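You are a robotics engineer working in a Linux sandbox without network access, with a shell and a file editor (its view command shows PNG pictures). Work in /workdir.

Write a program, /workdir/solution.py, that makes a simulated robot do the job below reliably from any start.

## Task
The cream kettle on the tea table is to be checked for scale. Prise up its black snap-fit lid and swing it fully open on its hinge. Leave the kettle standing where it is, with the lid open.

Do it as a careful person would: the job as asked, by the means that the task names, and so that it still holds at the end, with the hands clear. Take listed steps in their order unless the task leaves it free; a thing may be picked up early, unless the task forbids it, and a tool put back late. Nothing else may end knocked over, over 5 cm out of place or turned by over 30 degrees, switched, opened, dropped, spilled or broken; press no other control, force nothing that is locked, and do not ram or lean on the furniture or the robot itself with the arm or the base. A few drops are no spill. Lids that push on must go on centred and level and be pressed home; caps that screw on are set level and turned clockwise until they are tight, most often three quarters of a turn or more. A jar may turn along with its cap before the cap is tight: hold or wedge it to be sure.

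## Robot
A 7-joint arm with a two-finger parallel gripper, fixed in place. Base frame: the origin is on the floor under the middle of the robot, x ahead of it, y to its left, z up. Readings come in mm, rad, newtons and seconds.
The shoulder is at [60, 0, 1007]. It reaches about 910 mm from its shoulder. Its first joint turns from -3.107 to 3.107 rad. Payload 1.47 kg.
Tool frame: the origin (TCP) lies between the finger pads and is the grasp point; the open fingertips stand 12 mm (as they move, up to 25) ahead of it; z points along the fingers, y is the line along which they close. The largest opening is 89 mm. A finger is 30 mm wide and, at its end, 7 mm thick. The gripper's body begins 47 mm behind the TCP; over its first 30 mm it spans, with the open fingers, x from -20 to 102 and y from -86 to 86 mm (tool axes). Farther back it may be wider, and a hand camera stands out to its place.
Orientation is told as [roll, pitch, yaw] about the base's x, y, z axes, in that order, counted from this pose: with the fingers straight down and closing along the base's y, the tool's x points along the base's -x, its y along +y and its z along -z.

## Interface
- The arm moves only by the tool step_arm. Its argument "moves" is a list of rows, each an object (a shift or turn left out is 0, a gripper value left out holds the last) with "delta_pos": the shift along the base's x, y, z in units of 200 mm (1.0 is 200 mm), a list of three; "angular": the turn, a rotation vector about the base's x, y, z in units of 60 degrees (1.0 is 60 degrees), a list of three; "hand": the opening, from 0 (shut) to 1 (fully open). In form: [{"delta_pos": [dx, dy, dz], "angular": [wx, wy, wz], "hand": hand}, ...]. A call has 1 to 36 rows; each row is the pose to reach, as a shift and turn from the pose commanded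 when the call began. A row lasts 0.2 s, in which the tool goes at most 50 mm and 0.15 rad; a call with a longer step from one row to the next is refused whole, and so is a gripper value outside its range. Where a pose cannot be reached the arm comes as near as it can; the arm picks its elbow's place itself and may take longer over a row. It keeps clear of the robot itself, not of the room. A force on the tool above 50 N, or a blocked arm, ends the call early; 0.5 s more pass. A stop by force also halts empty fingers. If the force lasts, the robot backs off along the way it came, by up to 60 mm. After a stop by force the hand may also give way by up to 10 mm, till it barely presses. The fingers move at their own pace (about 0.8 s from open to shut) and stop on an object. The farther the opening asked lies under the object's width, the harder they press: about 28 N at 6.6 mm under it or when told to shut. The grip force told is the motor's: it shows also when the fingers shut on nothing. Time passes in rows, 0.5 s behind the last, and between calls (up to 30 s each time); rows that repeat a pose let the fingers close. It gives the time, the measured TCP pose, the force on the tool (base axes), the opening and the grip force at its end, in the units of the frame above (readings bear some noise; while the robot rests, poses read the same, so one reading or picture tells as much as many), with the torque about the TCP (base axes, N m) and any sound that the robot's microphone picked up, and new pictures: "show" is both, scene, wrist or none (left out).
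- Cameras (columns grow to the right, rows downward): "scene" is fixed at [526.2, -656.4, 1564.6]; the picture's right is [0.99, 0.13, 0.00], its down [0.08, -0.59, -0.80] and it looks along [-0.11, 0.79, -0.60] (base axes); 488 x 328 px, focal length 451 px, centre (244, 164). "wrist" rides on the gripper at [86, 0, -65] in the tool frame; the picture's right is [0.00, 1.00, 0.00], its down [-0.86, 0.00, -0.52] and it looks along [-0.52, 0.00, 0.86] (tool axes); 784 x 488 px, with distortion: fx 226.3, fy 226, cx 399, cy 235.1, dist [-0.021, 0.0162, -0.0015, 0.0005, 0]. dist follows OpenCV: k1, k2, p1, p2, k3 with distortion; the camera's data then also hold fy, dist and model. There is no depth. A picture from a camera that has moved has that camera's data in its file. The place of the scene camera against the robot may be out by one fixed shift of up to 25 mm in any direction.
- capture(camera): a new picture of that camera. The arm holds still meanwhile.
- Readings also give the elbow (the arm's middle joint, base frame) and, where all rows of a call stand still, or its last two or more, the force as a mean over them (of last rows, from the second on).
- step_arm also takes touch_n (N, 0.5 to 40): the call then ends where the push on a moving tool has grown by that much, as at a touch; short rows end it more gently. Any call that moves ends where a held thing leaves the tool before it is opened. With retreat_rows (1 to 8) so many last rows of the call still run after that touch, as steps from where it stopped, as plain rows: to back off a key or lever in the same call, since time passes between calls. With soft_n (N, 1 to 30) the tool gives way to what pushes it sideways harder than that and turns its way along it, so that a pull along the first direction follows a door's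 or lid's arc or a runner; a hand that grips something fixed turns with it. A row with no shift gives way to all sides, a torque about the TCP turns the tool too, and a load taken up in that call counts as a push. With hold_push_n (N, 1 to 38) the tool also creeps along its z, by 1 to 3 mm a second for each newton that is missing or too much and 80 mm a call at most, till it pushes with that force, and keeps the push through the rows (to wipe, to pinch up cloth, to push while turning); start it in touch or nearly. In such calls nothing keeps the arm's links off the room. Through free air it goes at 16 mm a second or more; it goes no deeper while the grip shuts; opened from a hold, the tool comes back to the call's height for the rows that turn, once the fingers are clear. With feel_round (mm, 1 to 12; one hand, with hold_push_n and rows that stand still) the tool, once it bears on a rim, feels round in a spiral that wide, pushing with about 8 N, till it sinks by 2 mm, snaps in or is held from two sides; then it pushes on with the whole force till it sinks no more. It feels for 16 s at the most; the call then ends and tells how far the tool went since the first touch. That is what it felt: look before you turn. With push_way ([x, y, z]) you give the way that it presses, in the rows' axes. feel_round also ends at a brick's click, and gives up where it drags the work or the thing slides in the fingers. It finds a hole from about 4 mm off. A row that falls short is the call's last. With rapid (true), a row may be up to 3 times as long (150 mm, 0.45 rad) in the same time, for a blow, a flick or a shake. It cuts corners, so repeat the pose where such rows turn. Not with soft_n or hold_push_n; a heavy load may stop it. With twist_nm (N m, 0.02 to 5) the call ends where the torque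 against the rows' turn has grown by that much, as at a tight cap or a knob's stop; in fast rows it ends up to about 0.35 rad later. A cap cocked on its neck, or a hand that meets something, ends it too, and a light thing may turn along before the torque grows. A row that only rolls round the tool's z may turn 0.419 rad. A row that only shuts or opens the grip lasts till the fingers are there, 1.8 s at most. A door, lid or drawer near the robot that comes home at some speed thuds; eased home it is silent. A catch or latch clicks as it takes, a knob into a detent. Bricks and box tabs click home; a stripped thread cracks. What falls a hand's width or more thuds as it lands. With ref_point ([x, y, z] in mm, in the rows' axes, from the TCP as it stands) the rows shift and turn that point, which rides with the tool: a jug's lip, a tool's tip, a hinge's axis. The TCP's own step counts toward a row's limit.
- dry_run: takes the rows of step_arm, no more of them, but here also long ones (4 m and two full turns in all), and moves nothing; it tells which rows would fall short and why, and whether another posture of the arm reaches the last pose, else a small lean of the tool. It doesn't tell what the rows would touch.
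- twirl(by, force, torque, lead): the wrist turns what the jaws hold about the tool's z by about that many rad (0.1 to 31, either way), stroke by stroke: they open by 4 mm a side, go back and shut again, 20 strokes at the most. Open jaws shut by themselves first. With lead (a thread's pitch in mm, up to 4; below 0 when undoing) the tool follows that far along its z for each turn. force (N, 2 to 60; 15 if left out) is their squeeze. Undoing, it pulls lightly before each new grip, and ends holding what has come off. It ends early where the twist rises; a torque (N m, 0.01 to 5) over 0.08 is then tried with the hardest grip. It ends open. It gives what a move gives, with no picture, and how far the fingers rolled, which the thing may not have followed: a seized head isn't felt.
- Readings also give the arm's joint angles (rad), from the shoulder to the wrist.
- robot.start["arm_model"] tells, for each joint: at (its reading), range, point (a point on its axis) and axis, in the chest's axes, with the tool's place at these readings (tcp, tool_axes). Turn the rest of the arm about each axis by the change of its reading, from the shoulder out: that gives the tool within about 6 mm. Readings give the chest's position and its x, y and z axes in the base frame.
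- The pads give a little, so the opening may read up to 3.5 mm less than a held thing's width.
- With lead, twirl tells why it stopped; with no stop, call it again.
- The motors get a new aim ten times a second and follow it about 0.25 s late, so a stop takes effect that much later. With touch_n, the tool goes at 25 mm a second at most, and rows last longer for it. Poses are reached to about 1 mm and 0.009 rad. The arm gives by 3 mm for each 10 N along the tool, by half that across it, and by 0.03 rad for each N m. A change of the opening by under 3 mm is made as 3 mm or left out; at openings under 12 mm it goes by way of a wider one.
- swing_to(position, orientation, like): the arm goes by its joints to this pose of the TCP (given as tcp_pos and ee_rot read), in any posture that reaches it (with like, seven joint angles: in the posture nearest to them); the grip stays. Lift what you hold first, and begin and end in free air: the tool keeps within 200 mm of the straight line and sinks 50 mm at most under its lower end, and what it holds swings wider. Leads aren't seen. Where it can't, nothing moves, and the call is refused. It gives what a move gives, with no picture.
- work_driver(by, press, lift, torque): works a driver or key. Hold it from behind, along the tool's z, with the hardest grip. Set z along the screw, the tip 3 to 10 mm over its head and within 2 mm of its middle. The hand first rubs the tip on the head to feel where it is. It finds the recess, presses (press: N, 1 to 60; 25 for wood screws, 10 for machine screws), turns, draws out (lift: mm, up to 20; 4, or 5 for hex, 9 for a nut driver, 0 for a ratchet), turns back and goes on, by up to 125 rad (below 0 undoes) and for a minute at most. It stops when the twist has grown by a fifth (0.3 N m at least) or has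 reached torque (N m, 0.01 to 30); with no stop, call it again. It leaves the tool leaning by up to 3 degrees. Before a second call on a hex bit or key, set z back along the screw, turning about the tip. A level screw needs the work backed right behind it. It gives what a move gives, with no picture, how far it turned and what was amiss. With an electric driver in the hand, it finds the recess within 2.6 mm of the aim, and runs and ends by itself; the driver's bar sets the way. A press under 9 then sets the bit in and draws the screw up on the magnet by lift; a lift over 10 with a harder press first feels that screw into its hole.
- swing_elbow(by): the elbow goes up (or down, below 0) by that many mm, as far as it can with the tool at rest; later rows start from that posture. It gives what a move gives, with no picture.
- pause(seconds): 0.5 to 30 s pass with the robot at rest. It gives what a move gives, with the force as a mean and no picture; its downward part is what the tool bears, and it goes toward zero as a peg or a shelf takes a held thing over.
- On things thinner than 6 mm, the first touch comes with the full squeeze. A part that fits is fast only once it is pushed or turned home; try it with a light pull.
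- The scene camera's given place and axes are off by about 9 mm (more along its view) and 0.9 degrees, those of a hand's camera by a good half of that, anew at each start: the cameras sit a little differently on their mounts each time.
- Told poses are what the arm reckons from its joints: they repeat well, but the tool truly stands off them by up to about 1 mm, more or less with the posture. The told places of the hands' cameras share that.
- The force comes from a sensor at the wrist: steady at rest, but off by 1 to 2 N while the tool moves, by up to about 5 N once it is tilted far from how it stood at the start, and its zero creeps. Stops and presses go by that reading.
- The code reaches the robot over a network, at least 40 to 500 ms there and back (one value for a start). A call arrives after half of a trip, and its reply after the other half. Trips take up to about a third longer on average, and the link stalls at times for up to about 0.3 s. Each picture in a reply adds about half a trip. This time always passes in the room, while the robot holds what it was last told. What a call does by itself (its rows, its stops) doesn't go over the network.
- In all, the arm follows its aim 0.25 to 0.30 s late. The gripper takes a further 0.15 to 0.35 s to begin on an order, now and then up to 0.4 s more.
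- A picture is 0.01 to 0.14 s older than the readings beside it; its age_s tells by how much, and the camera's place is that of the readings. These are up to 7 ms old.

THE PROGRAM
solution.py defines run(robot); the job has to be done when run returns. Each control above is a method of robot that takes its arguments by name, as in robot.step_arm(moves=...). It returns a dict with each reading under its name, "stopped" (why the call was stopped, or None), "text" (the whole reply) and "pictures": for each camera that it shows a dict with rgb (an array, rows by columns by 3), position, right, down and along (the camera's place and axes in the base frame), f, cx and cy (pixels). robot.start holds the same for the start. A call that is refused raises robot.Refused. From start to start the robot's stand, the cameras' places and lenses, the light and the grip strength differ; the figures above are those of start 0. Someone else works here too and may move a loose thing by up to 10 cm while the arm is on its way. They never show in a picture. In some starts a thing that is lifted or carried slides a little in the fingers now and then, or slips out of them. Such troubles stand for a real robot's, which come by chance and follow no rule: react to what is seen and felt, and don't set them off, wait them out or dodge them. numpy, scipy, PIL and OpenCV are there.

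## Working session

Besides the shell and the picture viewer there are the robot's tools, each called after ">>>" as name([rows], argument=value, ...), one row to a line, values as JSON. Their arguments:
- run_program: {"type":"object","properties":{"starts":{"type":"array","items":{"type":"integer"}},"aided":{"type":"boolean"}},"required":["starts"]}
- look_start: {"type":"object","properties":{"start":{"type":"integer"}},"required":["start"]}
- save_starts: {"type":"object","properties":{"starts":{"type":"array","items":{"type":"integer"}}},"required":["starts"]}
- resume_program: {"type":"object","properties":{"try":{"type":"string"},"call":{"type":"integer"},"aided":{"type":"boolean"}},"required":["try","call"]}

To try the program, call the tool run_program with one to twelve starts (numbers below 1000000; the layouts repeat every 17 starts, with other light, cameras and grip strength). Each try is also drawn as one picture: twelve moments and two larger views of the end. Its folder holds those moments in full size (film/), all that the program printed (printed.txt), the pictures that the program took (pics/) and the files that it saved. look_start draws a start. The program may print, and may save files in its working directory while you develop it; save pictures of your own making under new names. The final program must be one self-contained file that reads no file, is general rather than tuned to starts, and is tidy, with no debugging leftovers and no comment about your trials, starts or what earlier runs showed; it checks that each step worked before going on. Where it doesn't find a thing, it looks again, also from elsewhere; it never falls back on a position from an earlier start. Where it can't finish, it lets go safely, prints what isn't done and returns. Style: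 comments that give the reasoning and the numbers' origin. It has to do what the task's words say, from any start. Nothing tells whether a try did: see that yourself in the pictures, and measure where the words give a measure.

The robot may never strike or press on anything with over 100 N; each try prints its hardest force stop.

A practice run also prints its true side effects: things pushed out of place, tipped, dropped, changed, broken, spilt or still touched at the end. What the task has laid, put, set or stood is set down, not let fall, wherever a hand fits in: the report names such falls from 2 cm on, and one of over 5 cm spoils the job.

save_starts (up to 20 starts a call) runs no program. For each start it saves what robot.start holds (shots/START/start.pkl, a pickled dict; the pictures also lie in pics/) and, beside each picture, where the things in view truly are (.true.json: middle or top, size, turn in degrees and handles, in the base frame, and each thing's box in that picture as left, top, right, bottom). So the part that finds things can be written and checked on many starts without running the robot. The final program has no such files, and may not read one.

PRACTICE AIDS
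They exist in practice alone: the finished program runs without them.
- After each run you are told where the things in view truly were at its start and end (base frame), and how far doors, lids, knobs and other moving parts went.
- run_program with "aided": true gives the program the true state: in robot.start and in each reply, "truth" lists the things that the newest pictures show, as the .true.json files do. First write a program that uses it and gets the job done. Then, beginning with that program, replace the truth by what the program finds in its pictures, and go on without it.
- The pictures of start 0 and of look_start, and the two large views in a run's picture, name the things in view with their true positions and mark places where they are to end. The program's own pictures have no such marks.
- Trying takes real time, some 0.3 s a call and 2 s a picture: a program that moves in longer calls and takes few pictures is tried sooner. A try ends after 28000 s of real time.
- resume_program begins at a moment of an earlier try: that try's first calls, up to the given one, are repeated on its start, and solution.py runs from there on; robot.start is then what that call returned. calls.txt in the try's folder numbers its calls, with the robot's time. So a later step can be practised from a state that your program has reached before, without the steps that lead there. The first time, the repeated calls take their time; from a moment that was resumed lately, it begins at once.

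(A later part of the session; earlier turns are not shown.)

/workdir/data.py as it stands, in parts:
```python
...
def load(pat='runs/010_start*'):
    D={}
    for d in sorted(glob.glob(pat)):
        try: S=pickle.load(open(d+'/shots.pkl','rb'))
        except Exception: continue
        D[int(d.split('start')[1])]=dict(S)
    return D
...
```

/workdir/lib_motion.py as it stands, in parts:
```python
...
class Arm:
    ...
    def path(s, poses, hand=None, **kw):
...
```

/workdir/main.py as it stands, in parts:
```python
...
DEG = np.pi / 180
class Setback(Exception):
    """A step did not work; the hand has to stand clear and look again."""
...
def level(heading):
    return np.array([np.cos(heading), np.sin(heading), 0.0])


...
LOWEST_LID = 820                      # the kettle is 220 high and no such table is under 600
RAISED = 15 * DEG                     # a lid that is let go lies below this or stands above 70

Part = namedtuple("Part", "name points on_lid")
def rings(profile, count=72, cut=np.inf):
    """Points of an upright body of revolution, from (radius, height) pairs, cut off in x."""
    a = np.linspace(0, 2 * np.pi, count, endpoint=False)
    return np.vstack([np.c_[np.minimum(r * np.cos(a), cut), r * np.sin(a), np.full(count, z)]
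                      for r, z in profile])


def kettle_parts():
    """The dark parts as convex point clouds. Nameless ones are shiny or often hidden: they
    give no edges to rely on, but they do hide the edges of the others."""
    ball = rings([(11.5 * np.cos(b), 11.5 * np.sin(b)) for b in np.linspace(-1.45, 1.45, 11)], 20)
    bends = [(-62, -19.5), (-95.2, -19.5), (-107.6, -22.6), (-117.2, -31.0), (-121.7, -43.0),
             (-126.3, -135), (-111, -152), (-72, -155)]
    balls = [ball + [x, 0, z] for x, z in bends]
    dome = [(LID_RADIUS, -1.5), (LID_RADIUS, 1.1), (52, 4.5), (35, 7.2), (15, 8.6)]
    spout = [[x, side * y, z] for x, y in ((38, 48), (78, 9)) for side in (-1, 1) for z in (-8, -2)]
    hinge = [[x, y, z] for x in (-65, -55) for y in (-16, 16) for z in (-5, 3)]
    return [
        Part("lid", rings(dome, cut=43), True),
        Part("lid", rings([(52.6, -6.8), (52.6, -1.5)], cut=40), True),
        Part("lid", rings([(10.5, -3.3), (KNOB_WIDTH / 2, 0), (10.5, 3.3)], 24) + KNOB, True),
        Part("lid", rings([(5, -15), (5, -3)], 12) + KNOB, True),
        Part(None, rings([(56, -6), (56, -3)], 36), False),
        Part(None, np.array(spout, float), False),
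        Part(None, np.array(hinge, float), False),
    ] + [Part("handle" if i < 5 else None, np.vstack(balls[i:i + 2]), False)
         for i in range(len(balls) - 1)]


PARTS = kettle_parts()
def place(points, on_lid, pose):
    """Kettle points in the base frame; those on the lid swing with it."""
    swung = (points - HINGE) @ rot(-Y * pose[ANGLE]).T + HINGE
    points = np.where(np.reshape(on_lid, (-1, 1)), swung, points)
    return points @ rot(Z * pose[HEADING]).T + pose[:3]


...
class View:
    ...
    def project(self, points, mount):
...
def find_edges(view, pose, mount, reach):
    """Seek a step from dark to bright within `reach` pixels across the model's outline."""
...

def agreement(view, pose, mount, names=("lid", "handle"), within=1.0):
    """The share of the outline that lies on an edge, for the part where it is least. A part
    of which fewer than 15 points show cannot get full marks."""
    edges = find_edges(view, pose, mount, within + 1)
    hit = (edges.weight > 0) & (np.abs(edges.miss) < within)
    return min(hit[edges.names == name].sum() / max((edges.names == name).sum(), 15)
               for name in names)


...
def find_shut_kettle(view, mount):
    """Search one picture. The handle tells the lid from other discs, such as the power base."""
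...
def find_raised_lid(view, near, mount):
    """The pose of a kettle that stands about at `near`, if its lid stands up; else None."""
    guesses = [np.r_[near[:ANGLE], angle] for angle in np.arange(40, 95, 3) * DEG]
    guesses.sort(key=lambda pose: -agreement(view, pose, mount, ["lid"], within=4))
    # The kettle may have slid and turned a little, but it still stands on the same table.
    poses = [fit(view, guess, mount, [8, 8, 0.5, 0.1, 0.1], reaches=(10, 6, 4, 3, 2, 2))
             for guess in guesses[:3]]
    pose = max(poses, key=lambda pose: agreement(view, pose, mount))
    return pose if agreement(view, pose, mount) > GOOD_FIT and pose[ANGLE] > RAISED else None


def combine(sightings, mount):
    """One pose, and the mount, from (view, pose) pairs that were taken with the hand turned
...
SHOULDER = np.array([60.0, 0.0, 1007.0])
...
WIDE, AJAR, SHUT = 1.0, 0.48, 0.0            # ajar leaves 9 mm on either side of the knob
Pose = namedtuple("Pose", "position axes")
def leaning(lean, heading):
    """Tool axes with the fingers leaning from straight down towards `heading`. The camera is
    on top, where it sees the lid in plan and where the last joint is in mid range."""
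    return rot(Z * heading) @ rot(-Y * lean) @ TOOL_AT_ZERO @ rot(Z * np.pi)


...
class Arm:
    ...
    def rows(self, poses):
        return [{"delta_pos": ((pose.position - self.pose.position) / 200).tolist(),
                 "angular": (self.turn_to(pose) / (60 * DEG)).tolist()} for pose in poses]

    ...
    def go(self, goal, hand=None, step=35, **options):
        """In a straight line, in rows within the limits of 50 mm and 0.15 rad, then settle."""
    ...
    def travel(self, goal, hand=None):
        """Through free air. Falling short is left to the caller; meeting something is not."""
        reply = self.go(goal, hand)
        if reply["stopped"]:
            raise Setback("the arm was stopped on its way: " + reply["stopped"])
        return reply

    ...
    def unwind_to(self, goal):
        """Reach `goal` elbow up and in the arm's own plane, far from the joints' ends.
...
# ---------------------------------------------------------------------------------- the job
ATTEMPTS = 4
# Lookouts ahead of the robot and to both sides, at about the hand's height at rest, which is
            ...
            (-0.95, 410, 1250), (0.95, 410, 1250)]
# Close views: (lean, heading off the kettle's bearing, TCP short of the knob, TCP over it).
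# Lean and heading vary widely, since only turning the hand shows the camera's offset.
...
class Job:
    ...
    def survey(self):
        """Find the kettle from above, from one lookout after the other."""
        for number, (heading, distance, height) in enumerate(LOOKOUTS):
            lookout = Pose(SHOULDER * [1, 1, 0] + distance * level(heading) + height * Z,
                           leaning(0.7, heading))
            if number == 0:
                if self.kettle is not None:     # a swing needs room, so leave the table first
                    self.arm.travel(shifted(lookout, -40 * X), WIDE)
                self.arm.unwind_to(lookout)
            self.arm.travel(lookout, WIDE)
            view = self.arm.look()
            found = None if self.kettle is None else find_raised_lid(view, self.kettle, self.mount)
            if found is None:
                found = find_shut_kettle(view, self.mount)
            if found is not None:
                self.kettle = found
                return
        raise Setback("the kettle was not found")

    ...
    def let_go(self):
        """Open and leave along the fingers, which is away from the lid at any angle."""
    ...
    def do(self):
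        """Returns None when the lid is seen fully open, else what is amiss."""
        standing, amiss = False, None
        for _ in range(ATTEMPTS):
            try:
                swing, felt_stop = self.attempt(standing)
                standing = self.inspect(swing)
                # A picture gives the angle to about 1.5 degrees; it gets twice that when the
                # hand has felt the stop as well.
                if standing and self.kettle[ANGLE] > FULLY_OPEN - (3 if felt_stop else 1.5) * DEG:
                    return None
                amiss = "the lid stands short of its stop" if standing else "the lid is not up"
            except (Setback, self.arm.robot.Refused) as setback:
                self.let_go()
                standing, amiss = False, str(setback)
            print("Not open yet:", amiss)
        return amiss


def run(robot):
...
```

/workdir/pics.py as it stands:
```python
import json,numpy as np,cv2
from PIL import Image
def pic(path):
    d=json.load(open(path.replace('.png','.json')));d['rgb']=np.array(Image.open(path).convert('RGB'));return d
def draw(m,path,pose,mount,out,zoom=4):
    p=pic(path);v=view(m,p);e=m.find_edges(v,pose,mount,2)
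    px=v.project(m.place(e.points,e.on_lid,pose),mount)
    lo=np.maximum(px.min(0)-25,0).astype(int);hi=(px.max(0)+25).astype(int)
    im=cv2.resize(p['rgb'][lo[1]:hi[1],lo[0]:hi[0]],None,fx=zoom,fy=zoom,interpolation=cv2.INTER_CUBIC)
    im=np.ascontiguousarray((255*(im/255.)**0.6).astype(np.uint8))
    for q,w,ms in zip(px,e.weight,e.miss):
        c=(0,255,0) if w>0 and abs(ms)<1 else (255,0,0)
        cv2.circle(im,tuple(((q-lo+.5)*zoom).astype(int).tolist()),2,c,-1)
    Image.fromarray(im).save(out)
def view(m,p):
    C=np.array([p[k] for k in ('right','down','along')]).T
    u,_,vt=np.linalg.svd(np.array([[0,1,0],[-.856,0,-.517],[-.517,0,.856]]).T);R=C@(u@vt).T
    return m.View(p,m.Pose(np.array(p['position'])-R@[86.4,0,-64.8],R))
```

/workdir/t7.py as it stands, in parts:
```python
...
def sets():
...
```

>>> run_program(starts=[20,21,22,23,24,25,26,27,28])

```text
start 20: the program ran to its end; ended at 52 s after 24 calls; force stops 0; side effects: none; picture: runs/018_start20/film.png
truly, at the start (base frame, mm): kettle lid middle [651.0, -113.0, 999.0], turned to -0.0 degrees (shut 0.0, open 82.0)
truly, at the end (base frame, mm): kettle lid middle [650.0, -163.0, 1056.0], turned to 81.9 degrees (shut 0.0, open 82.0); kettle middle [650.0, -142.0, 898.0], turned -89.0 degrees; kettle switch middle [553.0, -167.0, 822.0], turned to 0.0 degrees (shut 0.0, open 14.0); lunch box lid middle [787.0, 20.0, 867.0], turned to -0.0 degrees (shut 0.0, open 105.0); mug middle [750.0, -350.0, 847.0], turned -60.0 degrees
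truly, parts that move: kettle lid turns from 0 (shut) to 82 (open) degrees: -0 at the start, -0 to 82 on the way, 81.9 at the end; kettle switch turns from 0 (shut) to 14 (open) degrees: -0 at the start, -0 to -0 on the way, 0 at the end; lunch box lid turns from 0 (shut) to 105 (open) degrees: -0 at the start, -0 to -0 on the way, -0 at the end; tea table left drawer slides from 0 (shut) to 336 (open) mm: 0 at the start, 0 to 0 on the way, 0 at the end
[(1.1, 0.35)]
shut 1.00; shut 1.00; shut 0.85; shut 1.00; shut 0.96;  pinch res -0.01 F [0.5 1.9 0. ] w 24.1 J [-0.1 -0.  -0.1  2.1 -2.1  0.1  2.2]
 to 10 res 0.03 F [ 0.4  2.3 -0.2] w 24.1 J [-0.2 -0.  -0.1  2.1 -2.1 -0.   2.2]
 to 76 res -0.04 F [ 1.3  0.7 -1.4] w 23.7 J [-0.3  0.5 -0.5  1.5 -1.6 -1.2  2.8]
 to 83 res 0.24 F [ 0.7  2.  -1.3] w 23.7 J [-0.4  0.6 -0.5  1.5 -1.6 -1.3  2.8]
raised (np.float64(0.95), np.float64(0.94))
The lid stands open, seen at 82.3 degrees.

start 21: the program ran to its end; ended at 55 s after 25 calls; force stops 0; side effects: none; picture: runs/018_start21/film.png
truly, at the start (base frame, mm): kettle lid middle [650.0, -214.0, 999.0], turned to -0.0 degrees (shut 0.0, open 82.0)
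truly, at the end (base frame, mm): kettle lid middle [651.0, -263.0, 1056.0], turned to 81.8 degrees (shut 0.0, open 82.0); kettle middle [650.0, -242.0, 898.0], turned -90.0 degrees; kettle switch middle [554.0, -266.0, 822.0], turned to 0.0 degrees (shut 0.0, open 14.0); lunch box lid middle [787.0, -81.0, 867.0], turned to -0.0 degrees (shut 0.0, open 105.0); mug middle [750.0, -450.0, 847.0], turned -60.0 degrees
truly, parts that move: kettle lid turns from 0 (shut) to 82 (open) degrees: -0 at the start, -0 to 82 on the way, 81.8 at the end; kettle switch turns from 0 (shut) to 14 (open) degrees: -0 at the start, -0 to -0 on the way, 0 at the end; lunch box lid turns from 0 (shut) to 105 (open) degrees: -0 at the start, -0 to -0 on the way, -0 at the end; tea table left drawer slides from 0 (shut) to 336 (open) mm: 0 at the start, 0 to 0 on the way, 0 at the end
[(1.3, 0.35)]
shut 1.00; shut 0.93; shut 0.83; shut 1.00; shut 0.88;  pinch res -0.17 F [-3.  -2.4  0.2] w 23.5 J [ 1.3 -0.9 -1.5  2.2 -2.6  0.6  1.8]
 to 10 res -0.13 F [-2.1 -3.4  0.2] w 23.5 J [ 1.3 -0.9 -1.5  2.2 -2.4  0.5  1.8]
 to 76 res -0.04 F [-3.5 -0.7 -3.3] w 23.5 J [ 1.3 -1.3 -1.5  1.9 -1.1  0.4  1.2]
 to 83 res -0.05 F [-2.3 -0.6 -3.4] w 23.5 J [ 1.3 -1.4 -1.4  1.9 -1.   0.4  1.2]
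 to 84 res 0.28 F [-1.6  1.2 -1.1] w 23.5 J [ 1.3 -1.4 -1.4  1.9 -1.   0.5  1.2]
raised (np.float64(0.93), np.float64(1.0))
The lid stands open, seen at 82.4 degrees.

start 22: the program ran to its end; ended at 181 s after 94 calls; force stops 0; side effects: none; picture: runs/018_start22/film.png
truly, at the start (base frame, mm): kettle lid middle [601.0, -164.0, 999.0], turned to -0.0 degrees (shut 0.0, open 82.0)
truly, at the end (base frame, mm): kettle lid middle [600.0, -213.0, 1056.0], turned to 81.7 degrees (shut 0.0, open 82.0); kettle middle [600.0, -192.0, 898.0], turned -90.0 degrees; kettle switch middle [503.0, -216.0, 822.0], turned to 0.0 degrees (shut 0.0, open 14.0); lunch box lid middle [737.0, -31.0, 867.0], turned to -0.0 degrees (shut 0.0, open 105.0); mug middle [700.0, -400.0, 847.0], turned -60.0 degrees
truly, parts that move: kettle lid turns from 0 (shut) to 82 (open) degrees: -0 at the start, -0 to 82 on the way, 81.7 at the end; kettle switch turns from 0 (shut) to 14 (open) degrees: -0 at the start, -0 to -0 on the way, 0 at the end; lunch box lid turns from 0 (shut) to 105 (open) degrees: -0 at the start, -0 to -0 on the way, -0 at the end; tea table left drawer slides from 0 (shut) to 336 (open) mm: 0 at the start, 0 to 0 on the way, 0 at the end
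[(1.3, 0.0)]
shut 0.97; shut 0.98; shut 0.71; shut 0.99; shut 0.86; shut 0.93; shut 0.73; shut 1.00; shut 0.88; shut 0.98; shut 0.76; shut 1.00; shut 0.83; Not open yet: the views of the kettle do not agree
raised None
shut 1.00; shut 0.98; shut 1.00; shut 0.97; shut 0.87; shut 0.95; shut 0.75; shut 0.97; shut 0.88; shut 0.96; shut 0.72; shut 0.99; Not open yet: the views of the kettle do not agree
raised None
shut 1.00; shut 0.96; shut 0.98; shut 0.97; shut 0.89; shut 0.98; shut 0.76; shut 0.97; shut 0.89;  pinch res 0.04 F [0.5 0.4 0. ] w 23.6 J [ 0.7  0.7 -1.5  2.4 -0.8 -1.3  0.9]
 to 10 res 0.06 F [-0.6  0.1 -0.4] w 23.6 J [ 0.6  0.6 -1.4  2.4 -0.9 -1.3  1.1]
 to 76 res 0.04 F [0.1 1.7 1.8] w 23.6 J [-0.3  0.6 -0.7  2.  -1.1 -1.5  2.1]
 to 83 res 0.45 F [0.4 2.2 2.6] w 23.6 J [-0.4  0.6 -0.6  1.9 -1.1 -1.5  2.2]
raised (np.float64(0.94), np.float64(0.98))
The lid stands open, seen at 81.9 degrees.

start 23: the program ran to its end; ended at 58 s after 25 calls; force stops 0; side effects: none; picture: runs/018_start23/film.png
truly, at the start (base frame, mm): kettle lid middle [651.0, -114.0, 999.0], turned to -0.0 degrees (shut 0.0, open 82.0)
truly, at the end (base frame, mm): kettle lid middle [651.0, -163.0, 1056.0], turned to 82.0 degrees (shut 0.0, open 82.0); kettle middle [650.0, -141.0, 898.0], turned -90.0 degrees; kettle switch middle [553.0, -166.0, 822.0], turned to 0.0 degrees (shut 0.0, open 14.0); lunch box lid middle [787.0, 19.0, 867.0], turned to -0.0 degrees (shut 0.0, open 105.0); mug middle [750.0, -350.0, 847.0], turned -60.0 degrees
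truly, parts that move: kettle lid turns from 0 (shut) to 82 (open) degrees: -0 at the start, -0 to 82 on the way, 82 at the end; kettle switch turns from 0 (shut) to 14 (open) degrees: -0 at the start, -0 to -0 on the way, 0 at the end; lunch box lid turns from 0 (shut) to 105 (open) degrees: -0 at the start, -0 to -0 on the way, -0 at the end; tea table left drawer slides from 0 (shut) to 336 (open) mm: 0 at the start, 0 to 0 on the way, 0 at the end
[(1.3, 0.0)]
shut 0.94; shut 0.90; shut 0.94; shut 1.00; shut 0.92;  pinch res 0.17 F [-0.6 -1.3 -0.6] w 23.5 J [ 1.4 -0.7 -1.5  2.2 -2.9  0.3  2.2]
 to 10 res 0.23 F [ 0.3 -0.5 -1.2] w 23.5 J [ 1.4 -0.8 -1.5  2.2 -2.8  0.2  2.1]
 to 76 res 0.14 F [0.6 2.8 2.6] w 23.5 J [ 1.4 -1.3 -1.6  1.9 -2.3 -0.1  2.3]
 to 83 res 0.13 F [0.5 2.9 3.5] w 23.5 J [ 1.4 -1.4 -1.6  1.9 -2.3 -0.1  2.3]
 to 84 res 0.50 F [1.3 4.3 2.8] w 23.5 J [ 1.4 -1.4 -1.6  1.9 -2.3 -0.2  2.3]
raised (np.float64(0.96), np.float64(0.89))
The lid stands open, seen at 82.5 degrees.

start 24: the program ran to its end; ended at 52 s after 24 calls; force stops 0; side effects: none; picture: runs/018_start24/film.png
truly, at the start (base frame, mm): kettle lid middle [650.0, -214.0, 999.0], turned to -0.0 degrees (shut 0.0, open 82.0)
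truly, at the end (base frame, mm): kettle lid middle [651.0, -264.0, 1056.0], turned to 82.0 degrees (shut 0.0, open 82.0); kettle middle [650.0, -242.0, 898.0], turned -90.0 degrees; kettle switch middle [554.0, -266.0, 822.0], turned to 0.0 degrees (shut 0.0, open 14.0); lunch box lid middle [787.0, -81.0, 867.0], turned to -0.0 degrees (shut 0.0, open 105.0); mug middle [750.0, -450.0, 847.0], turned -60.0 degrees
truly, parts that move: kettle lid turns from 0 (shut) to 82 (open) degrees: -0 at the start, -0 to 82 on the way, 82 at the end; kettle switch turns from 0 (shut) to 14 (open) degrees: -0 at the start, -0 to -0 on the way, 0 at the end; lunch box lid turns from 0 (shut) to 105 (open) degrees: -0 at the start, -0 to -0 on the way, -0 at the end; tea table left drawer slides from 0 (shut) to 336 (open) mm: 0 at the start, 0 to 0 on the way, 0 at the end
[(1.3, 0.35)]
shut 1.00; shut 0.98; shut 0.90; shut 1.00; shut 0.88;  pinch res 0.03 F [-1.  -0.4  0. ] w 23.6 J [ 0.2  0.  -0.5  2.1 -3.   0.3  3.1]
 to 10 res 0.10 F [-2.   0.7  2.4] w 23.6 J [-1.6  0.2  1.3  2.  -3.   0.2  3. ]
 to 76 res 0.09 F [-0.4  0.5 -3.2] w 23.6 J [-1.3  0.6  0.6  1.4 -2.2 -0.7  2.9]
 to 83 res 0.32 F [-1.6  2.1 -5.2] w 23.6 J [-1.2  0.7  0.5  1.3 -2.1 -0.8  3. ]
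raised (np.float64(0.93), np.float64(0.98))
The lid stands open, seen at 82.1 degrees.

start 25: the program ran to its end; ended at 46 s after 24 calls; force stops 0; side effects: none; picture: runs/018_start25/film.png
truly, at the start (base frame, mm): kettle lid middle [601.0, -163.0, 999.0], turned to -0.0 degrees (shut 0.0, open 82.0)
truly, at the end (base frame, mm): kettle lid middle [600.0, -213.0, 1056.0], turned to 81.8 degrees (shut 0.0, open 82.0); kettle middle [600.0, -192.0, 898.0], turned -90.0 degrees; kettle switch middle [503.0, -216.0, 822.0], turned to 0.0 degrees (shut 0.0, open 14.0); lunch box lid middle [737.0, -30.0, 867.0], turned to -0.0 degrees (shut 0.0, open 105.0); mug middle [700.0, -400.0, 847.0], turned -60.0 degrees
truly, parts that move: kettle lid turns from 0 (shut) to 82 (open) degrees: -0 at the start, -0 to 82 on the way, 81.8 at the end; kettle switch turns from 0 (shut) to 14 (open) degrees: -0 at the start, -0 to -0 on the way, 0 at the end; lunch box lid turns from 0 (shut) to 105 (open) degrees: -0 at the start, -0 to -0 on the way, -0 at the end; tea table left drawer slides from 0 (shut) to 336 (open) mm: 0 at the start, 0 to 0 on the way, 0 at the end
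[(1.3, 0.0)]
shut 0.94; shut 0.91; shut 0.80; shut 0.97; shut 0.84;  pinch res -0.03 F [-0.4  2.6  0.7] w 23.5 J [ 1.1 -0.9 -1.4  2.3 -2.9  0.2  2. ]
 to 10 res -0.01 F [-1.   3.7  2.6] w 23.5 J [ 1.1 -1.  -1.5  2.2 -2.7  0.1  1.9]
 to 76 res -0.02 F [-1.2  1.2  3. ] w 23.5 J [ 1.3 -1.1 -1.8  1.9 -2.2 -0.4  2.2]
 to 83 res 0.36 F [-0.2  2.2  3. ] w 23.5 J [ 1.3 -1.1 -1.8  1.9 -2.1 -0.4  2.3]
raised (np.float64(0.96), np.float64(0.96))
The lid stands open, seen at 82.0 degrees.

start 26: the program ran to its end; ended at 49 s after 24 calls; force stops 0; side effects: none; picture: runs/018_start26/film.png
truly, at the start (base frame, mm): kettle lid middle [651.0, -114.0, 999.0], turned to -0.0 degrees (shut 0.0, open 82.0)
truly, at the end (base frame, mm): kettle lid middle [650.0, -164.0, 1056.0], turned to 82.0 degrees (shut 0.0, open 82.0); kettle middle [650.0, -142.0, 898.0], turned -90.0 degrees; kettle switch middle [553.0, -166.0, 822.0], turned to 0.0 degrees (shut 0.0, open 14.0); lunch box lid middle [787.0, 19.0, 867.0], turned to -0.0 degrees (shut 0.0, open 105.0); mug middle [750.0, -350.0, 847.0], turned -60.0 degrees
truly, parts that move: kettle lid turns from 0 (shut) to 82 (open) degrees: -0 at the start, -0 to 82 on the way, 82 at the end; kettle switch turns from 0 (shut) to 14 (open) degrees: -0 at the start, -0 to -0 on the way, 0 at the end; lunch box lid turns from 0 (shut) to 105 (open) degrees: -0 at the start, -0 to -0 on the way, -0 at the end; tea table left drawer slides from 0 (shut) to 336 (open) mm: 0 at the start, 0 to 0 on the way, 0 at the end
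[(1.1, 0.35)]
shut 1.00; shut 0.94; shut 0.80; shut 1.00; shut 0.95;  pinch res -0.03 F [0.9 2.3 0.4] w 23.7 J [-0.1 -0.  -0.1  2.1 -2.2  0.1  2.2]
 to 10 res 0.03 F [-1.5  3.6  1.9] w 23.7 J [-0.2 -0.  -0.1  2.1 -2.1 -0.   2.3]
 to 76 res 0.04 F [0.1 1.6 2.3] w 23.7 J [-0.5  0.5 -0.3  1.5 -1.7 -1.1  2.8]
 to 83 res 0.45 F [-0.3  2.5  2.5] w 23.7 J [-0.6  0.6 -0.3  1.5 -1.7 -1.2  2.8]
raised (np.float64(0.95), np.float64(0.96))
The lid stands open, seen at 82.2 degrees.

start 27: the program ran to its end; ended at 53 s after 24 calls; force stops 0; side effects: none; picture: runs/018_start27/film.png
truly, at the start (base frame, mm): kettle lid middle [650.0, -214.0, 999.0], turned to -0.0 degrees (shut 0.0, open 82.0)
truly, at the end (base frame, mm): kettle lid middle [650.0, -264.0, 1056.0], turned to 82.0 degrees (shut 0.0, open 82.0); kettle middle [650.0, -242.0, 898.0], turned -90.0 degrees; kettle switch middle [553.0, -265.0, 822.0], turned to 0.0 degrees (shut 0.0, open 14.0); lunch box lid middle [787.0, -81.0, 867.0], turned to -0.0 degrees (shut 0.0, open 105.0); mug middle [750.0, -450.0, 847.0], turned -60.0 degrees
truly, parts that move: kettle lid turns from 0 (shut) to 82 (open) degrees: -0 at the start, -0 to 82 on the way, 82 at the end; kettle switch turns from 0 (shut) to 14 (open) degrees: -0 at the start, -0 to -0 on the way, 0 at the end; lunch box lid turns from 0 (shut) to 105 (open) degrees: -0 at the start, -0 to -0 on the way, -0 at the end; tea table left drawer slides from 0 (shut) to 336 (open) mm: 0 at the start, 0 to 0 on the way, 0 at the end
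[(1.1, 0.35)]
shut 1.00; shut 0.92; shut 0.79; shut 0.97; shut 1.00;  pinch res -0.19 F [-1.7 -1.4  0.7] w 23.6 J [-0.2  0.1 -0.1  1.9 -3.  -0.   3. ]
 to 10 res -0.10 F [ 0.3 -1.   1.7] w 23.6 J [-1.1  0.2  0.7  1.8 -3.  -0.2  3.1]
 to 76 res -0.19 F [-1.  -0.6  2.2] w 23.6 J [-0.9  0.8  0.2  0.9 -2.1 -1.2  3.1]
Letting go: the swing was cut short: out of reach
raised (np.float64(0.95), np.float64(0.98))
The lid stands open, seen at 82.5 degrees.

start 28: the program ran to its end; ended at 55 s after 25 calls; force stops 0; side effects: none; picture: runs/018_start28/film.png
truly, at the start (base frame, mm): kettle lid middle [601.0, -164.0, 999.0], turned to -0.0 degrees (shut 0.0, open 82.0)
truly, at the end (base frame, mm): kettle lid middle [601.0, -213.0, 1056.0], turned to 82.0 degrees (shut 0.0, open 82.0); kettle middle [600.0, -191.0, 898.0], turned -90.0 degrees; kettle switch middle [503.0, -215.0, 822.0], turned to 0.0 degrees (shut 0.0, open 14.0); lunch box lid middle [737.0, -31.0, 867.0], turned to -0.0 degrees (shut 0.0, open 105.0); mug middle [700.0, -400.0, 847.0], turned -60.0 degrees
truly, parts that move: kettle lid turns from 0 (shut) to 82 (open) degrees: -0 at the start, -0 to 82 on the way, 82 at the end; kettle switch turns from 0 (shut) to 14 (open) degrees: -0 at the start, -0 to -0 on the way, 0 at the end; lunch box lid turns from 0 (shut) to 105 (open) degrees: -0 at the start, -0 to -0 on the way, -0 at the end; tea table left drawer slides from 0 (shut) to 336 (open) mm: 0 at the start, 0 to 0 on the way, 0 at the end
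[(1.1, 0.35)]
shut 1.00; shut 0.93; shut 0.88; shut 1.00; shut 0.98;  pinch res 0.18 F [-1.7  0.7  1.5] w 23.9 J [-0.2 -0.1 -0.2  2.2 -2.5  0.1  2.5]
 to 10 res 0.21 F [-2.   3.6  2.4] w 23.9 J [ 0.3 -0.1 -0.6  2.1 -2.7 -0.1  2.8]
 to 76 res 0.23 F [0.9 2.2 1.6] w 23.9 J [ 1.7 -0.6 -2.3  1.5 -2.3 -0.9  3. ]
 to 83 res 0.23 F [1.  1.8 0.9] w 23.9 J [ 1.8 -0.7 -2.4  1.4 -2.3 -0.9  3. ]
 to 84 res 0.65 F [0.7 3.9 2.6] w 23.9 J [ 1.8 -0.7 -2.4  1.4 -2.3 -1.   3. ]
raised (np.float64(0.95), np.float64(1.0))
The lid stands open, seen at 82.3 degrees.
```

```bash
cd /workdir && cat > t11.py <<'EOF'
import main as m,glob,sys
from main import *
from pics import *
np.set_printoptions(precision=3,suppress=True,linewidth=190)
m.GOOD_FIT=0.3
z=np.zeros(7);rows=[]
for d in sys.argv[1:]:
    F=sorted(glob.glob(d+'/pics/*_wrist.png'))[2:6]
    sg=[]
    for f in F:
        v=view(m,pic(f));sg.append((v,find_shut_kettle(v,z)))
    pose,mount=combine(sg,z)
    print(d,pose,mount,[('%.2f %.2f'%(agreement(v,pose,mount,['lid']),agreement(v,pose,mount,['handle']))) for v,_ in sg])
    row=[]
    for f in F:
        draw(m,f,pose,mount,'v/e.png');im=Image.open('v/e.png');im.thumbnail((490,490));c=Image.new('RGB',(490,490));c.paste(im);row.append(np.array(c))
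    rows.append(np.hstack(row))
    if len(rows)==1: draw(m,F[1],pose,mount,'v/e1.png',zoom=7)
Image.fromarray(np.vstack(rows)).save('v/m.png')
EOF
python3 t11.py runs/018_start22 runs/018_start27 runs/018_start25
```

```text
runs/018_start22 [ 601.608 -159.962  999.286    1.568    0.001] [ 1.233  0.308 -0.55  -0.008  0.004  0.01  -0.005] ['0.98 0.93', '1.00 0.78', '0.99 1.00', '0.64 1.00']
runs/018_start27 [ 651.461 -210.769  998.884    1.571    0.004] [-4.126 -1.461 -5.364 -0.005  0.009 -0.     0.007] ['0.92 0.93', '1.00 0.80', '1.00 1.00', '1.00 1.00']
runs/018_start25 [ 599.965 -162.837  998.213    1.571   -0.001] [ 1.013 -5.245  4.92  -0.016  0.002 -0.     0.037] ['0.98 0.95', '1.00 0.94', '0.97 1.00', '0.74 1.00']
```

View /workdir/v/m.png

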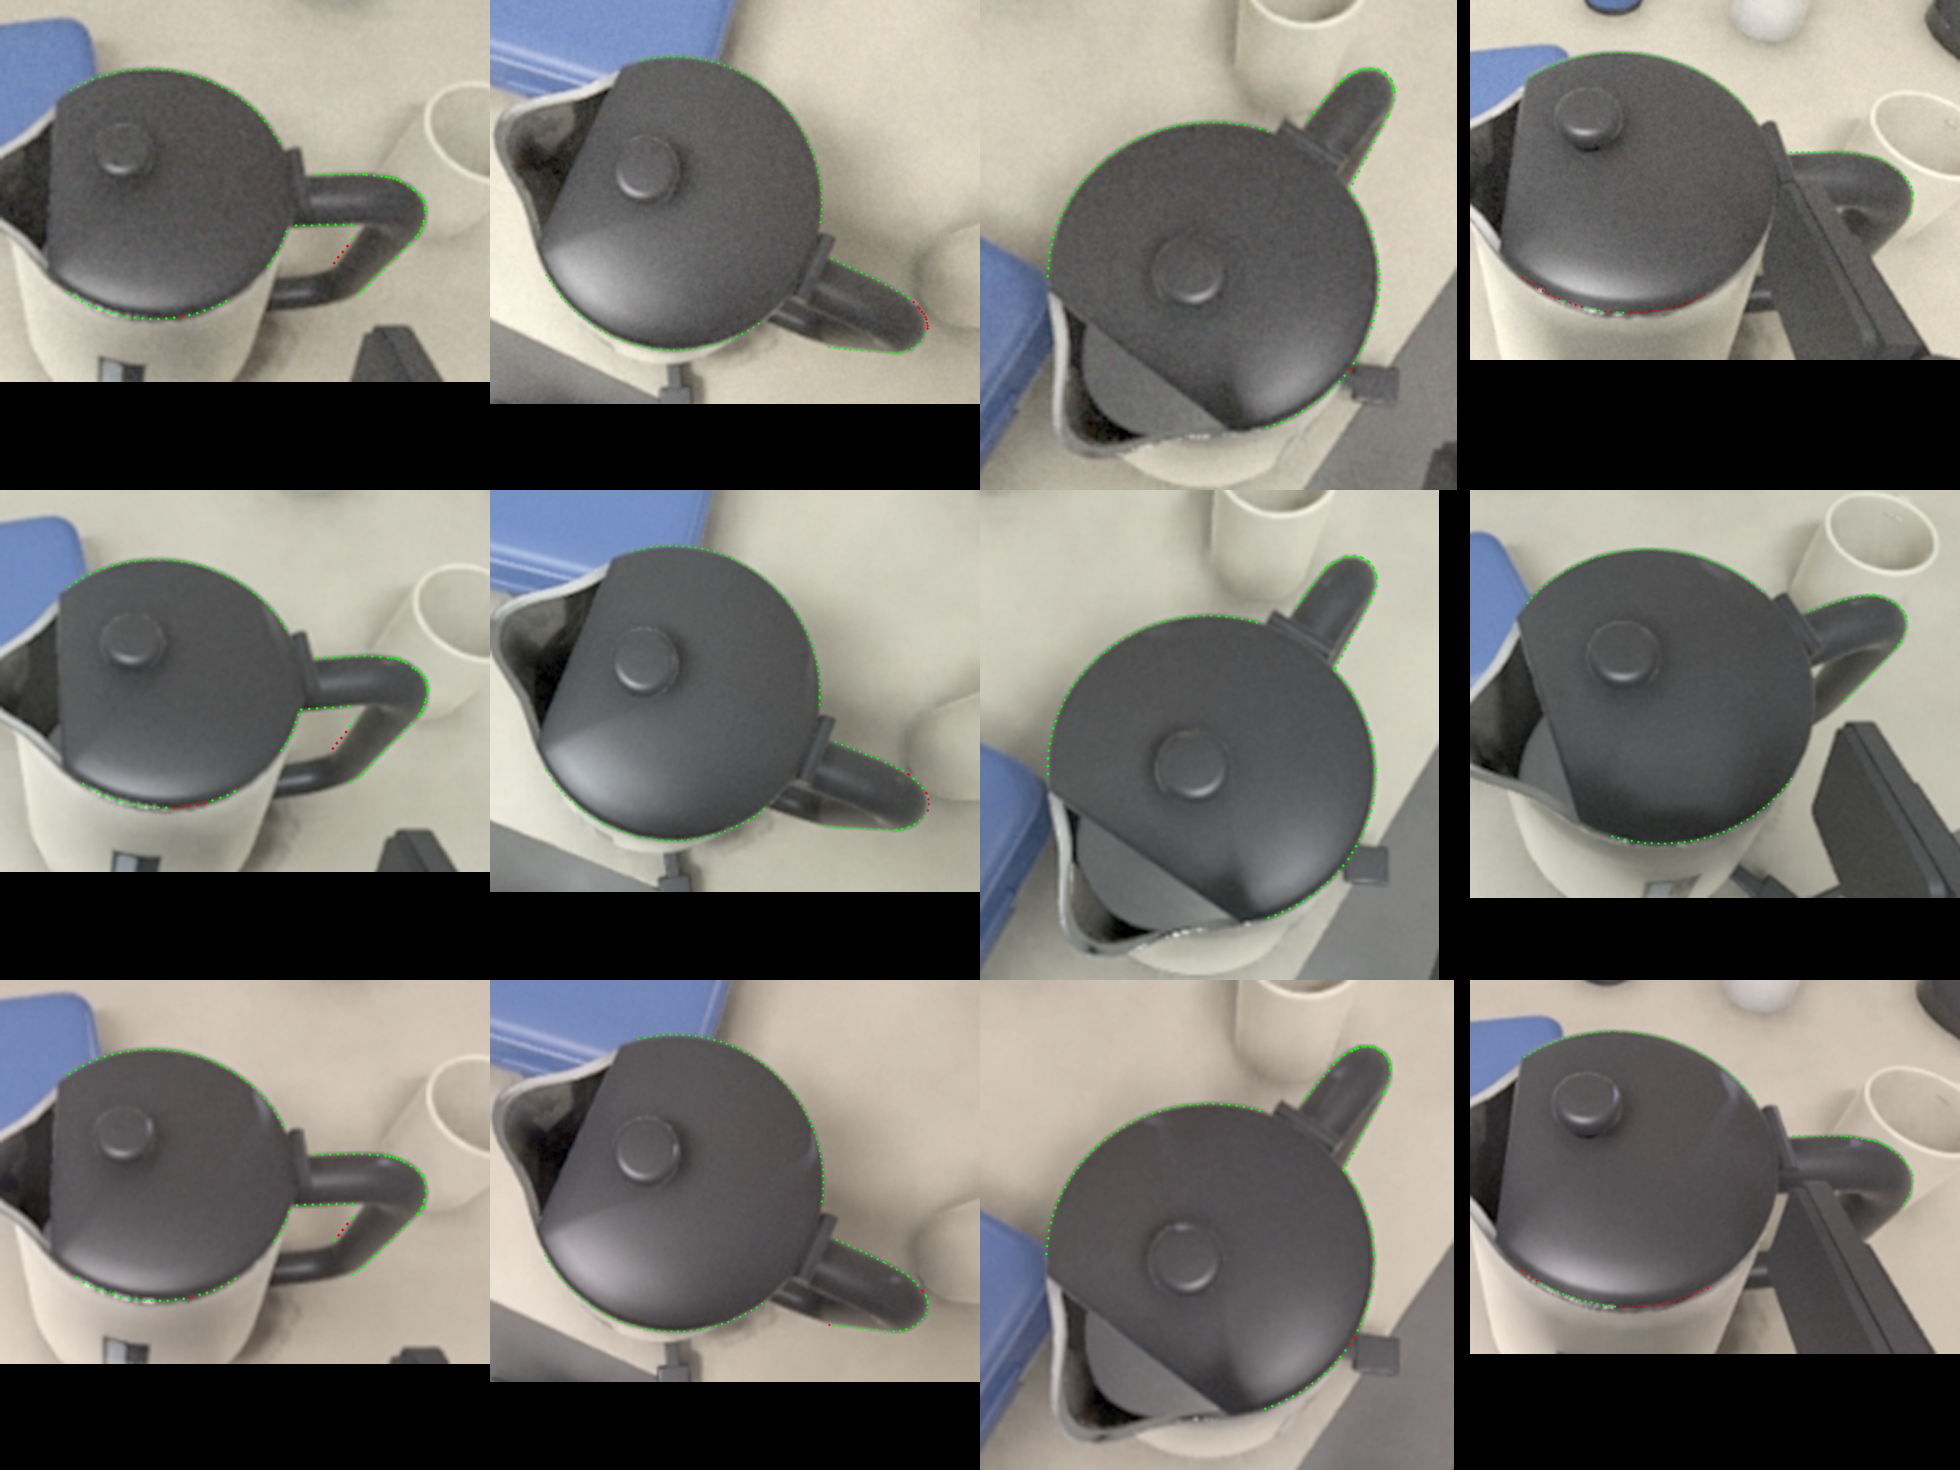

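```bash
cd /workdir && cat > t12.py <<'EOF'
import main as m,glob,sys,pickle,os
from main import *
from pics import *
np.set_printoptions(precision=2,suppress=True,linewidth=190)
m.GOOD_FIT=0.3
z=np.zeros(7)
if not os.path.exists('v/sets2.pkl'):
    R=pickle.load(open('v/sets.pkl','rb'))
    for d in sorted(glob.glob('runs/018_start*')):
        P=[pic(f) for f in sorted(glob.glob(d+'/pics/*_wrist.png'))[2:6]]
        R.append((d,P,[find_shut_kettle(view(m,p),z) for p in P]))
    pickle.dump(R,open('v/sets2.pkl','wb'))
R=pickle.load(open('v/sets2.pkl','rb'))
S=[[(view(m,p),q) for p,q in zip(r[1],r[2])] for r in R]
T=np.array([[650,-272+61.8,999],[600,-222+61.8,999],[650,-172+61.8,999]])
src=open('main.py').read()
B=np.array([(-62, -19.5), (-95.2, -19.5), (-107.6, -22.6), (-117.2, -31.0), (-121.7, -43.0),(-126.3, -135), (-111, -152), (-72, -155)]);rad=11.5
base=list(m.PARTS[:7])
for it in range(4):
    ball = rings([(rad * np.cos(b), rad * np.sin(b)) for b in np.linspace(-1.45, 1.45, 11)], 20)
    balls=[ball+[x,0,zz] for x,zz in B]
    m.PARTS[:]=base+[Part("handle" if i < 5 else None, np.vstack(balls[i:i + 2]), False) for i in range(len(balls) - 1)]
    A=[];b=[];E=[];AG=[]
    for s in S:
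        pose,mount=combine(s,z);t=T[np.linalg.norm(T-pose[:3],axis=1).argmin()];E.append(np.r_[pose[:3]-t,pose[3]/DEG-90,pose[4]/DEG])
        AG.append([agreement(v,pose,mount,['handle']) for v,_ in s])
        for v,_ in s:
            e=find_edges(v,pose,mount,2);k=(e.names=='handle')&(e.weight>0)&(np.abs(e.miss)<1.8)
            P=e.points[k];N=e.normals[k];p0=v.project(place(P,False,pose),mount)
            J=np.stack([((v.project(place(P+d,False,pose),mount)-p0)*N).sum(1) for d in np.eye(3)],1)
            B3=np.c_[B[:,0],0*B[:,0],B[:,1]];D=np.diff(B3,axis=0)[:5]
            u=np.clip(((P[:,None]-B3[:5])*D).sum(2)/(D*D).sum(1),0,1);dist=np.linalg.norm(P[:,None]-B3[:5]-u[...,None]*D,axis=2);j=dist.argmin(1);u=u[np.arange(len(j)),j]
            for i in range(len(j)):
                row=np.zeros(13);row[2*j[i]:2*j[i]+2]=(1-u[i])*J[i,[0,2]];row[2*j[i]+2:2*j[i]+4]=u[i]*J[i,[0,2]];row[12]=np.linalg.norm(J[i]);A.append(row);b.append(e.miss[k][i])
    A=np.array(A);b=np.array(b);E=np.array(E)
    print(it,'rms',b.std(),'err',E.mean(0),E.std(0),'handle ag min',np.min(AG,0),'\n',B.round(1).tolist(),rad)
    d=np.linalg.solve(A.T@A+np.diag([1e4]+[30]*11+[1]),A.T@b);B[:6]+=d[:12].reshape(6,2);rad+=d[12]
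EOF
OMP_NUM_THREADS=1 timeout 570 python3 t12.py
```

```text
0 rms 0.34254893097493233 err [ 0.13 -0.31 -0.61 -0.09 -0.01] [0.99 0.92 0.95 0.24 0.36] handle ag min [0.9  0.76 1.   0.98] 
 [[-62.0, -19.5], [-95.2, -19.5], [-107.6, -22.6], [-117.2, -31.0], [-121.7, -43.0], [-126.3, -135.0], [-111.0, -152.0], [-72.0, -155.0]] 11.5
1 rms 0.3065720742788414 err [ 0.13 -0.25 -0.51 -0.09 -0.17] [0.99 0.92 0.89 0.23 0.36] handle ag min [0.9  0.82 1.   0.98] 
 [[-62.0, -20.4], [-95.4, -18.8], [-107.7, -22.2], [-117.4, -31.2], [-122.2, -42.8], [-126.6, -134.9], [-111.0, -152.0], [-72.0, -155.0]] 11.348101600838906
2 rms 0.29694404940761565 err [ 0.14 -0.22 -0.48 -0.09 -0.26] [0.99 0.92 0.87 0.23 0.38] handle ag min [0.93 0.84 1.   0.98] 
 [[-62.0, -21.0], [-95.5, -18.4], [-107.8, -22.1], [-117.6, -31.4], [-122.3, -42.7], [-126.8, -134.8], [-111.0, -152.0], [-72.0, -155.0]] 11.266332373809334
3 rms 0.2948583183184462 err [ 0.14 -0.2  -0.47 -0.09 -0.31] [0.99 0.92 0.86 0.23 0.38] handle ag min [0.93 0.86 0.98 1.  ] 
 [[-62.0, -21.4], [-95.6, -18.2], [-108.0, -22.1], [-117.7, -31.5], [-122.3, -42.6], [-126.8, -134.7], [-111.0, -152.0], [-72.0, -155.0]] 11.223257523461847
```

```bash
cd /workdir && python3 - <<'EOF'
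s=open('main.py').read()
s=s.replace("ball = rings([(11.5 * np.cos(b), 11.5 * np.sin(b))","ball = rings([(11.3 * np.cos(b), 11.3 * np.sin(b))")
s=s.replace('''    bends = [(-62, -19.5), (-95.2, -19.5), (-107.6, -22.6), (-117.2, -31.0), (-121.7, -43.0),
             (-126.3, -135), (-111, -152), (-72, -155)]''','''    bends = [(-62, -20.4), (-95.4, -18.8), (-107.7, -22.2), (-117.4, -31.2), (-122.2, -42.8),
             (-126.6, -135), (-111, -152), (-72, -155)]''')
s=s.replace('names=("lid", "handle"), within=1.0):','names=("lid", "handle"), within=1.5):')
open('main.py','w').write(s)
EOF
OMP_NUM_THREADS=1 timeout 570 python3 t10.py 'runs/016_start*' 'runs/018_start*'
```

```text
211 shut: lid [0.85 0.85 0.88 0.92 0.92 0.92 0.94 0.94 0.95 0.95 0.95 0.95] 
handle [0.62 0.78 0.78 0.8  0.8  0.81 0.83 0.86 0.86 0.88 0.88 0.89] 
false [0.43 0.43 0.45 0.45 0.45 0.45 0.47 0.87] 
raised model on shut [0.45 0.45 0.45 0.46 0.5  0.63 0.8  0.83]
open: shut model [0.7  0.71 0.71 0.74 0.75 0.76 0.76 0.76] raised [0.88 0.93 0.93 0.94 0.94 0.95 0.95 0.96 0.96 0.96 0.96 0.96]
runs/016_start32/pics/034_wrist.png 0.96 0.26 [ 632.58 -233.75  996.89    1.02   -0.  ] [1.   0.96 0.5 ]
runs/016_start33/pics/018_wrist.png 0.62 0.31 [ 594.29 -176.61 1002.09    1.15    0.  ] [1.   0.62 0.26]
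runs/016_start35/pics/010_wrist.png 1.00 0.87 [ 646.27 -216.54 1005.23    1.57   -0.01] [1.   1.   0.42]
runs/018_start20/pics/005_wrist.png 1.00 0.30 [ 648.81 -105.42 1002.55    1.58    0.01] [1.   1.   0.83]
runs/018_start23/pics/005_wrist.png 1.00 0.41 [ 646.34 -107.37  991.02    1.58   -0.  ] [1.  1.  0.8]
runs/018_start26/pics/005_wrist.png 1.00 0.35 [ 650.38 -106.92  999.95    1.59    0.  ] [1.   1.   0.63]
```

```bash
cd /workdir && cat > t13.py <<'EOF'
import main as m
from main import *
from pics import *
z=np.zeros(7)
for f in ('runs/018_start20/pics/005_wrist.png','runs/018_start23/pics/005_wrist.png','runs/018_start26/pics/005_wrist.png'):
    v=view(m,pic(f));m.GOOD_FIT=.3;p=find_shut_kettle(v,z);r=find_raised_lid(v,p,z);print(p.round(2),r.round(2),r[4]/DEG)
EOF
python3 t13.py; python3 - <<'EOF'
s=open('/workdir/main.py').read()
s=s.replace("RAISED = 15 * DEG                     # a lid that is let go lies below this or stands above 70","RAISED = 55 * DEG                     # a lid that is let go below 70 degrees falls shut")
s=s.replace("for angle in np.arange(40, 95, 3) * DEG]","for angle in np.arange(RAISED, 95 * DEG, 3 * DEG)]")
old=s[s.index("            found = None if self.kettle is None else find_raised_lid"):s.index('        raise Setback("the kettle was not found")')]
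s=s.replace(old,'''            poses = [find_shut_kettle(view, self.mount)]
            if self.kettle is not None:
                poses.append(find_raised_lid(view, self.kettle, self.mount))
            poses = [pose for pose in poses if pose is not None]
            if poses:
                self.kettle = max(poses, key=lambda pose: agreement(view, pose, self.mount))
                return
''')
open('/workdir/main.py','w').write(s)
EOF
OMP_NUM_THREADS=1 timeout 570 python3 t10.py 'runs/015_start*' 'runs/018_start*'
```

```text
[ 6.48810e+02 -1.05420e+02  1.00255e+03  1.58000e+00  1.00000e-02] [ 6.3933e+02 -1.0653e+02  1.0025e+03  1.6700e+00  3.3000e-01] 18.70480295635292
[ 646.34 -107.37  991.02    1.58   -0.  ] [ 6.3644e+02 -1.0831e+02  9.9096e+02  1.6600e+00  3.4000e-01] 19.69069625442115
[ 650.38 -106.92  999.95    1.59    0.  ] [ 6.3921e+02 -1.0811e+02  9.9991e+02  1.6900e+00  3.9000e-01] 22.06886655465714
190 shut: lid [0.65 0.68 0.79 0.85 0.85 0.88 0.92 0.92 0.92 0.93 0.95 0.95] 
handle [0.78 0.78 0.8  0.8  0.81 0.9  0.92 0.92 0.94 0.94 0.94 0.94] 
false [0.45 0.53 0.56 0.56 0.56 0.56 0.56 0.73] 
raised model on shut [0.14 0.14 0.14 0.14 0.16 0.2  0.85 0.96]
open: shut model [0.73 0.74 0.75 0.75 0.76 0.76 0.76 0.78] raised [0.86 0.88 0.93 0.94 0.94 0.94 0.95 0.95 0.95 0.95 0.95 0.95]
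runs/015_start23/pics/072_wrist.png 0.65 0.39 [ 648.56 -111.69  983.47    1.64   -0.03] [0.65 0.98 0.85]
runs/015_start24/pics/049_wrist.png 1.00 0.73 [ 649.69 -211.04 1000.77    1.57    0.04] [1.   1.   0.04]
runs/015_start25/pics/021_wrist.png 0.94 0.56 [ 597.82 -162.96 1002.47    1.57    0.01] [1.   0.94 0.08]
runs/015_start25/pics/029_wrist.png 0.92 0.56 [ 597.96 -162.84 1002.51    1.57    0.01] [0.99 0.92 0.06]
runs/015_start25/pics/050_wrist.png 0.94 0.56 [ 597.98 -162.56 1002.5     1.57    0.02] [1.   0.94 0.03]
runs/015_start25/pics/057_wrist.png 0.92 0.56 [ 597.8  -162.68 1002.55    1.57    0.01] [1.   0.92 0.02]
runs/015_start25/pics/079_wrist.png 0.94 0.56 [ 597.81 -163.06 1002.6     1.57    0.02] [1.   0.94 0.04]
runs/015_start25/pics/100_wrist.png 0.68 0.41 [ 597.65 -162.94  996.15    1.61   -0.02] [0.68 0.98 0.96]
```

```bash
cd /workdir && python3 - <<'EOF'
s=open('main.py').read()
old=s[s.index("ATTEMPTS = 4"):s.index("# Close views:")]
s=s.replace(old,'''ATTEMPTS = 5
# Lookouts ahead of the robot and to both sides, at about the hand's height at rest, which is
# well over anything on a table: by bearing, distance from the shoulder and height.
LOOKOUTS = [Pose(SHOULDER * [1, 1, 0] + distance * level(heading) + height * Z,
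                 leaning(0.7, heading))
            for heading, distance, height in ((0.0, 410, 1250), (-0.2, 480, 1200),
                                              (-0.5, 410, 1250), (-0.95, 410, 1250),
                                              (0.45, 410, 1250), (0.95, 410, 1250))]
''')
old=s[s.index("        for number, (heading, distance, height) in enumerate(LOOKOUTS):"):s.index("            self.arm.travel(lookout, WIDE)\n            view")]
s=s.replace(old,'''        self.arm.unwind_to(LOOKOUTS[0])
        for lookout in LOOKOUTS:
''')
s=s.replace('''            except (Setback, self.arm.robot.Refused) as setback:
                self.let_go()
                standing, amiss = False, str(setback)
            print("Not open yet:", amiss)
''','''            except (Setback, self.arm.robot.Refused) as setback:
                standing, amiss = False, str(setback)
            print("Not open yet:", amiss)
            if not standing:
                self.let_go()
                self.arm.go(LOOKOUTS[0], WIDE)
''')
open('main.py','w').write(s)
EOF
(cat main.py exp10.py; echo 'SEED=0; STAGES=[0,1,2,3,4]; KINDS=["x","x","y","t+","t-"]') > solution.py; python3 -c "import ast;ast.parse(open('solution.py').read())"
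```

```text
(no output)
```

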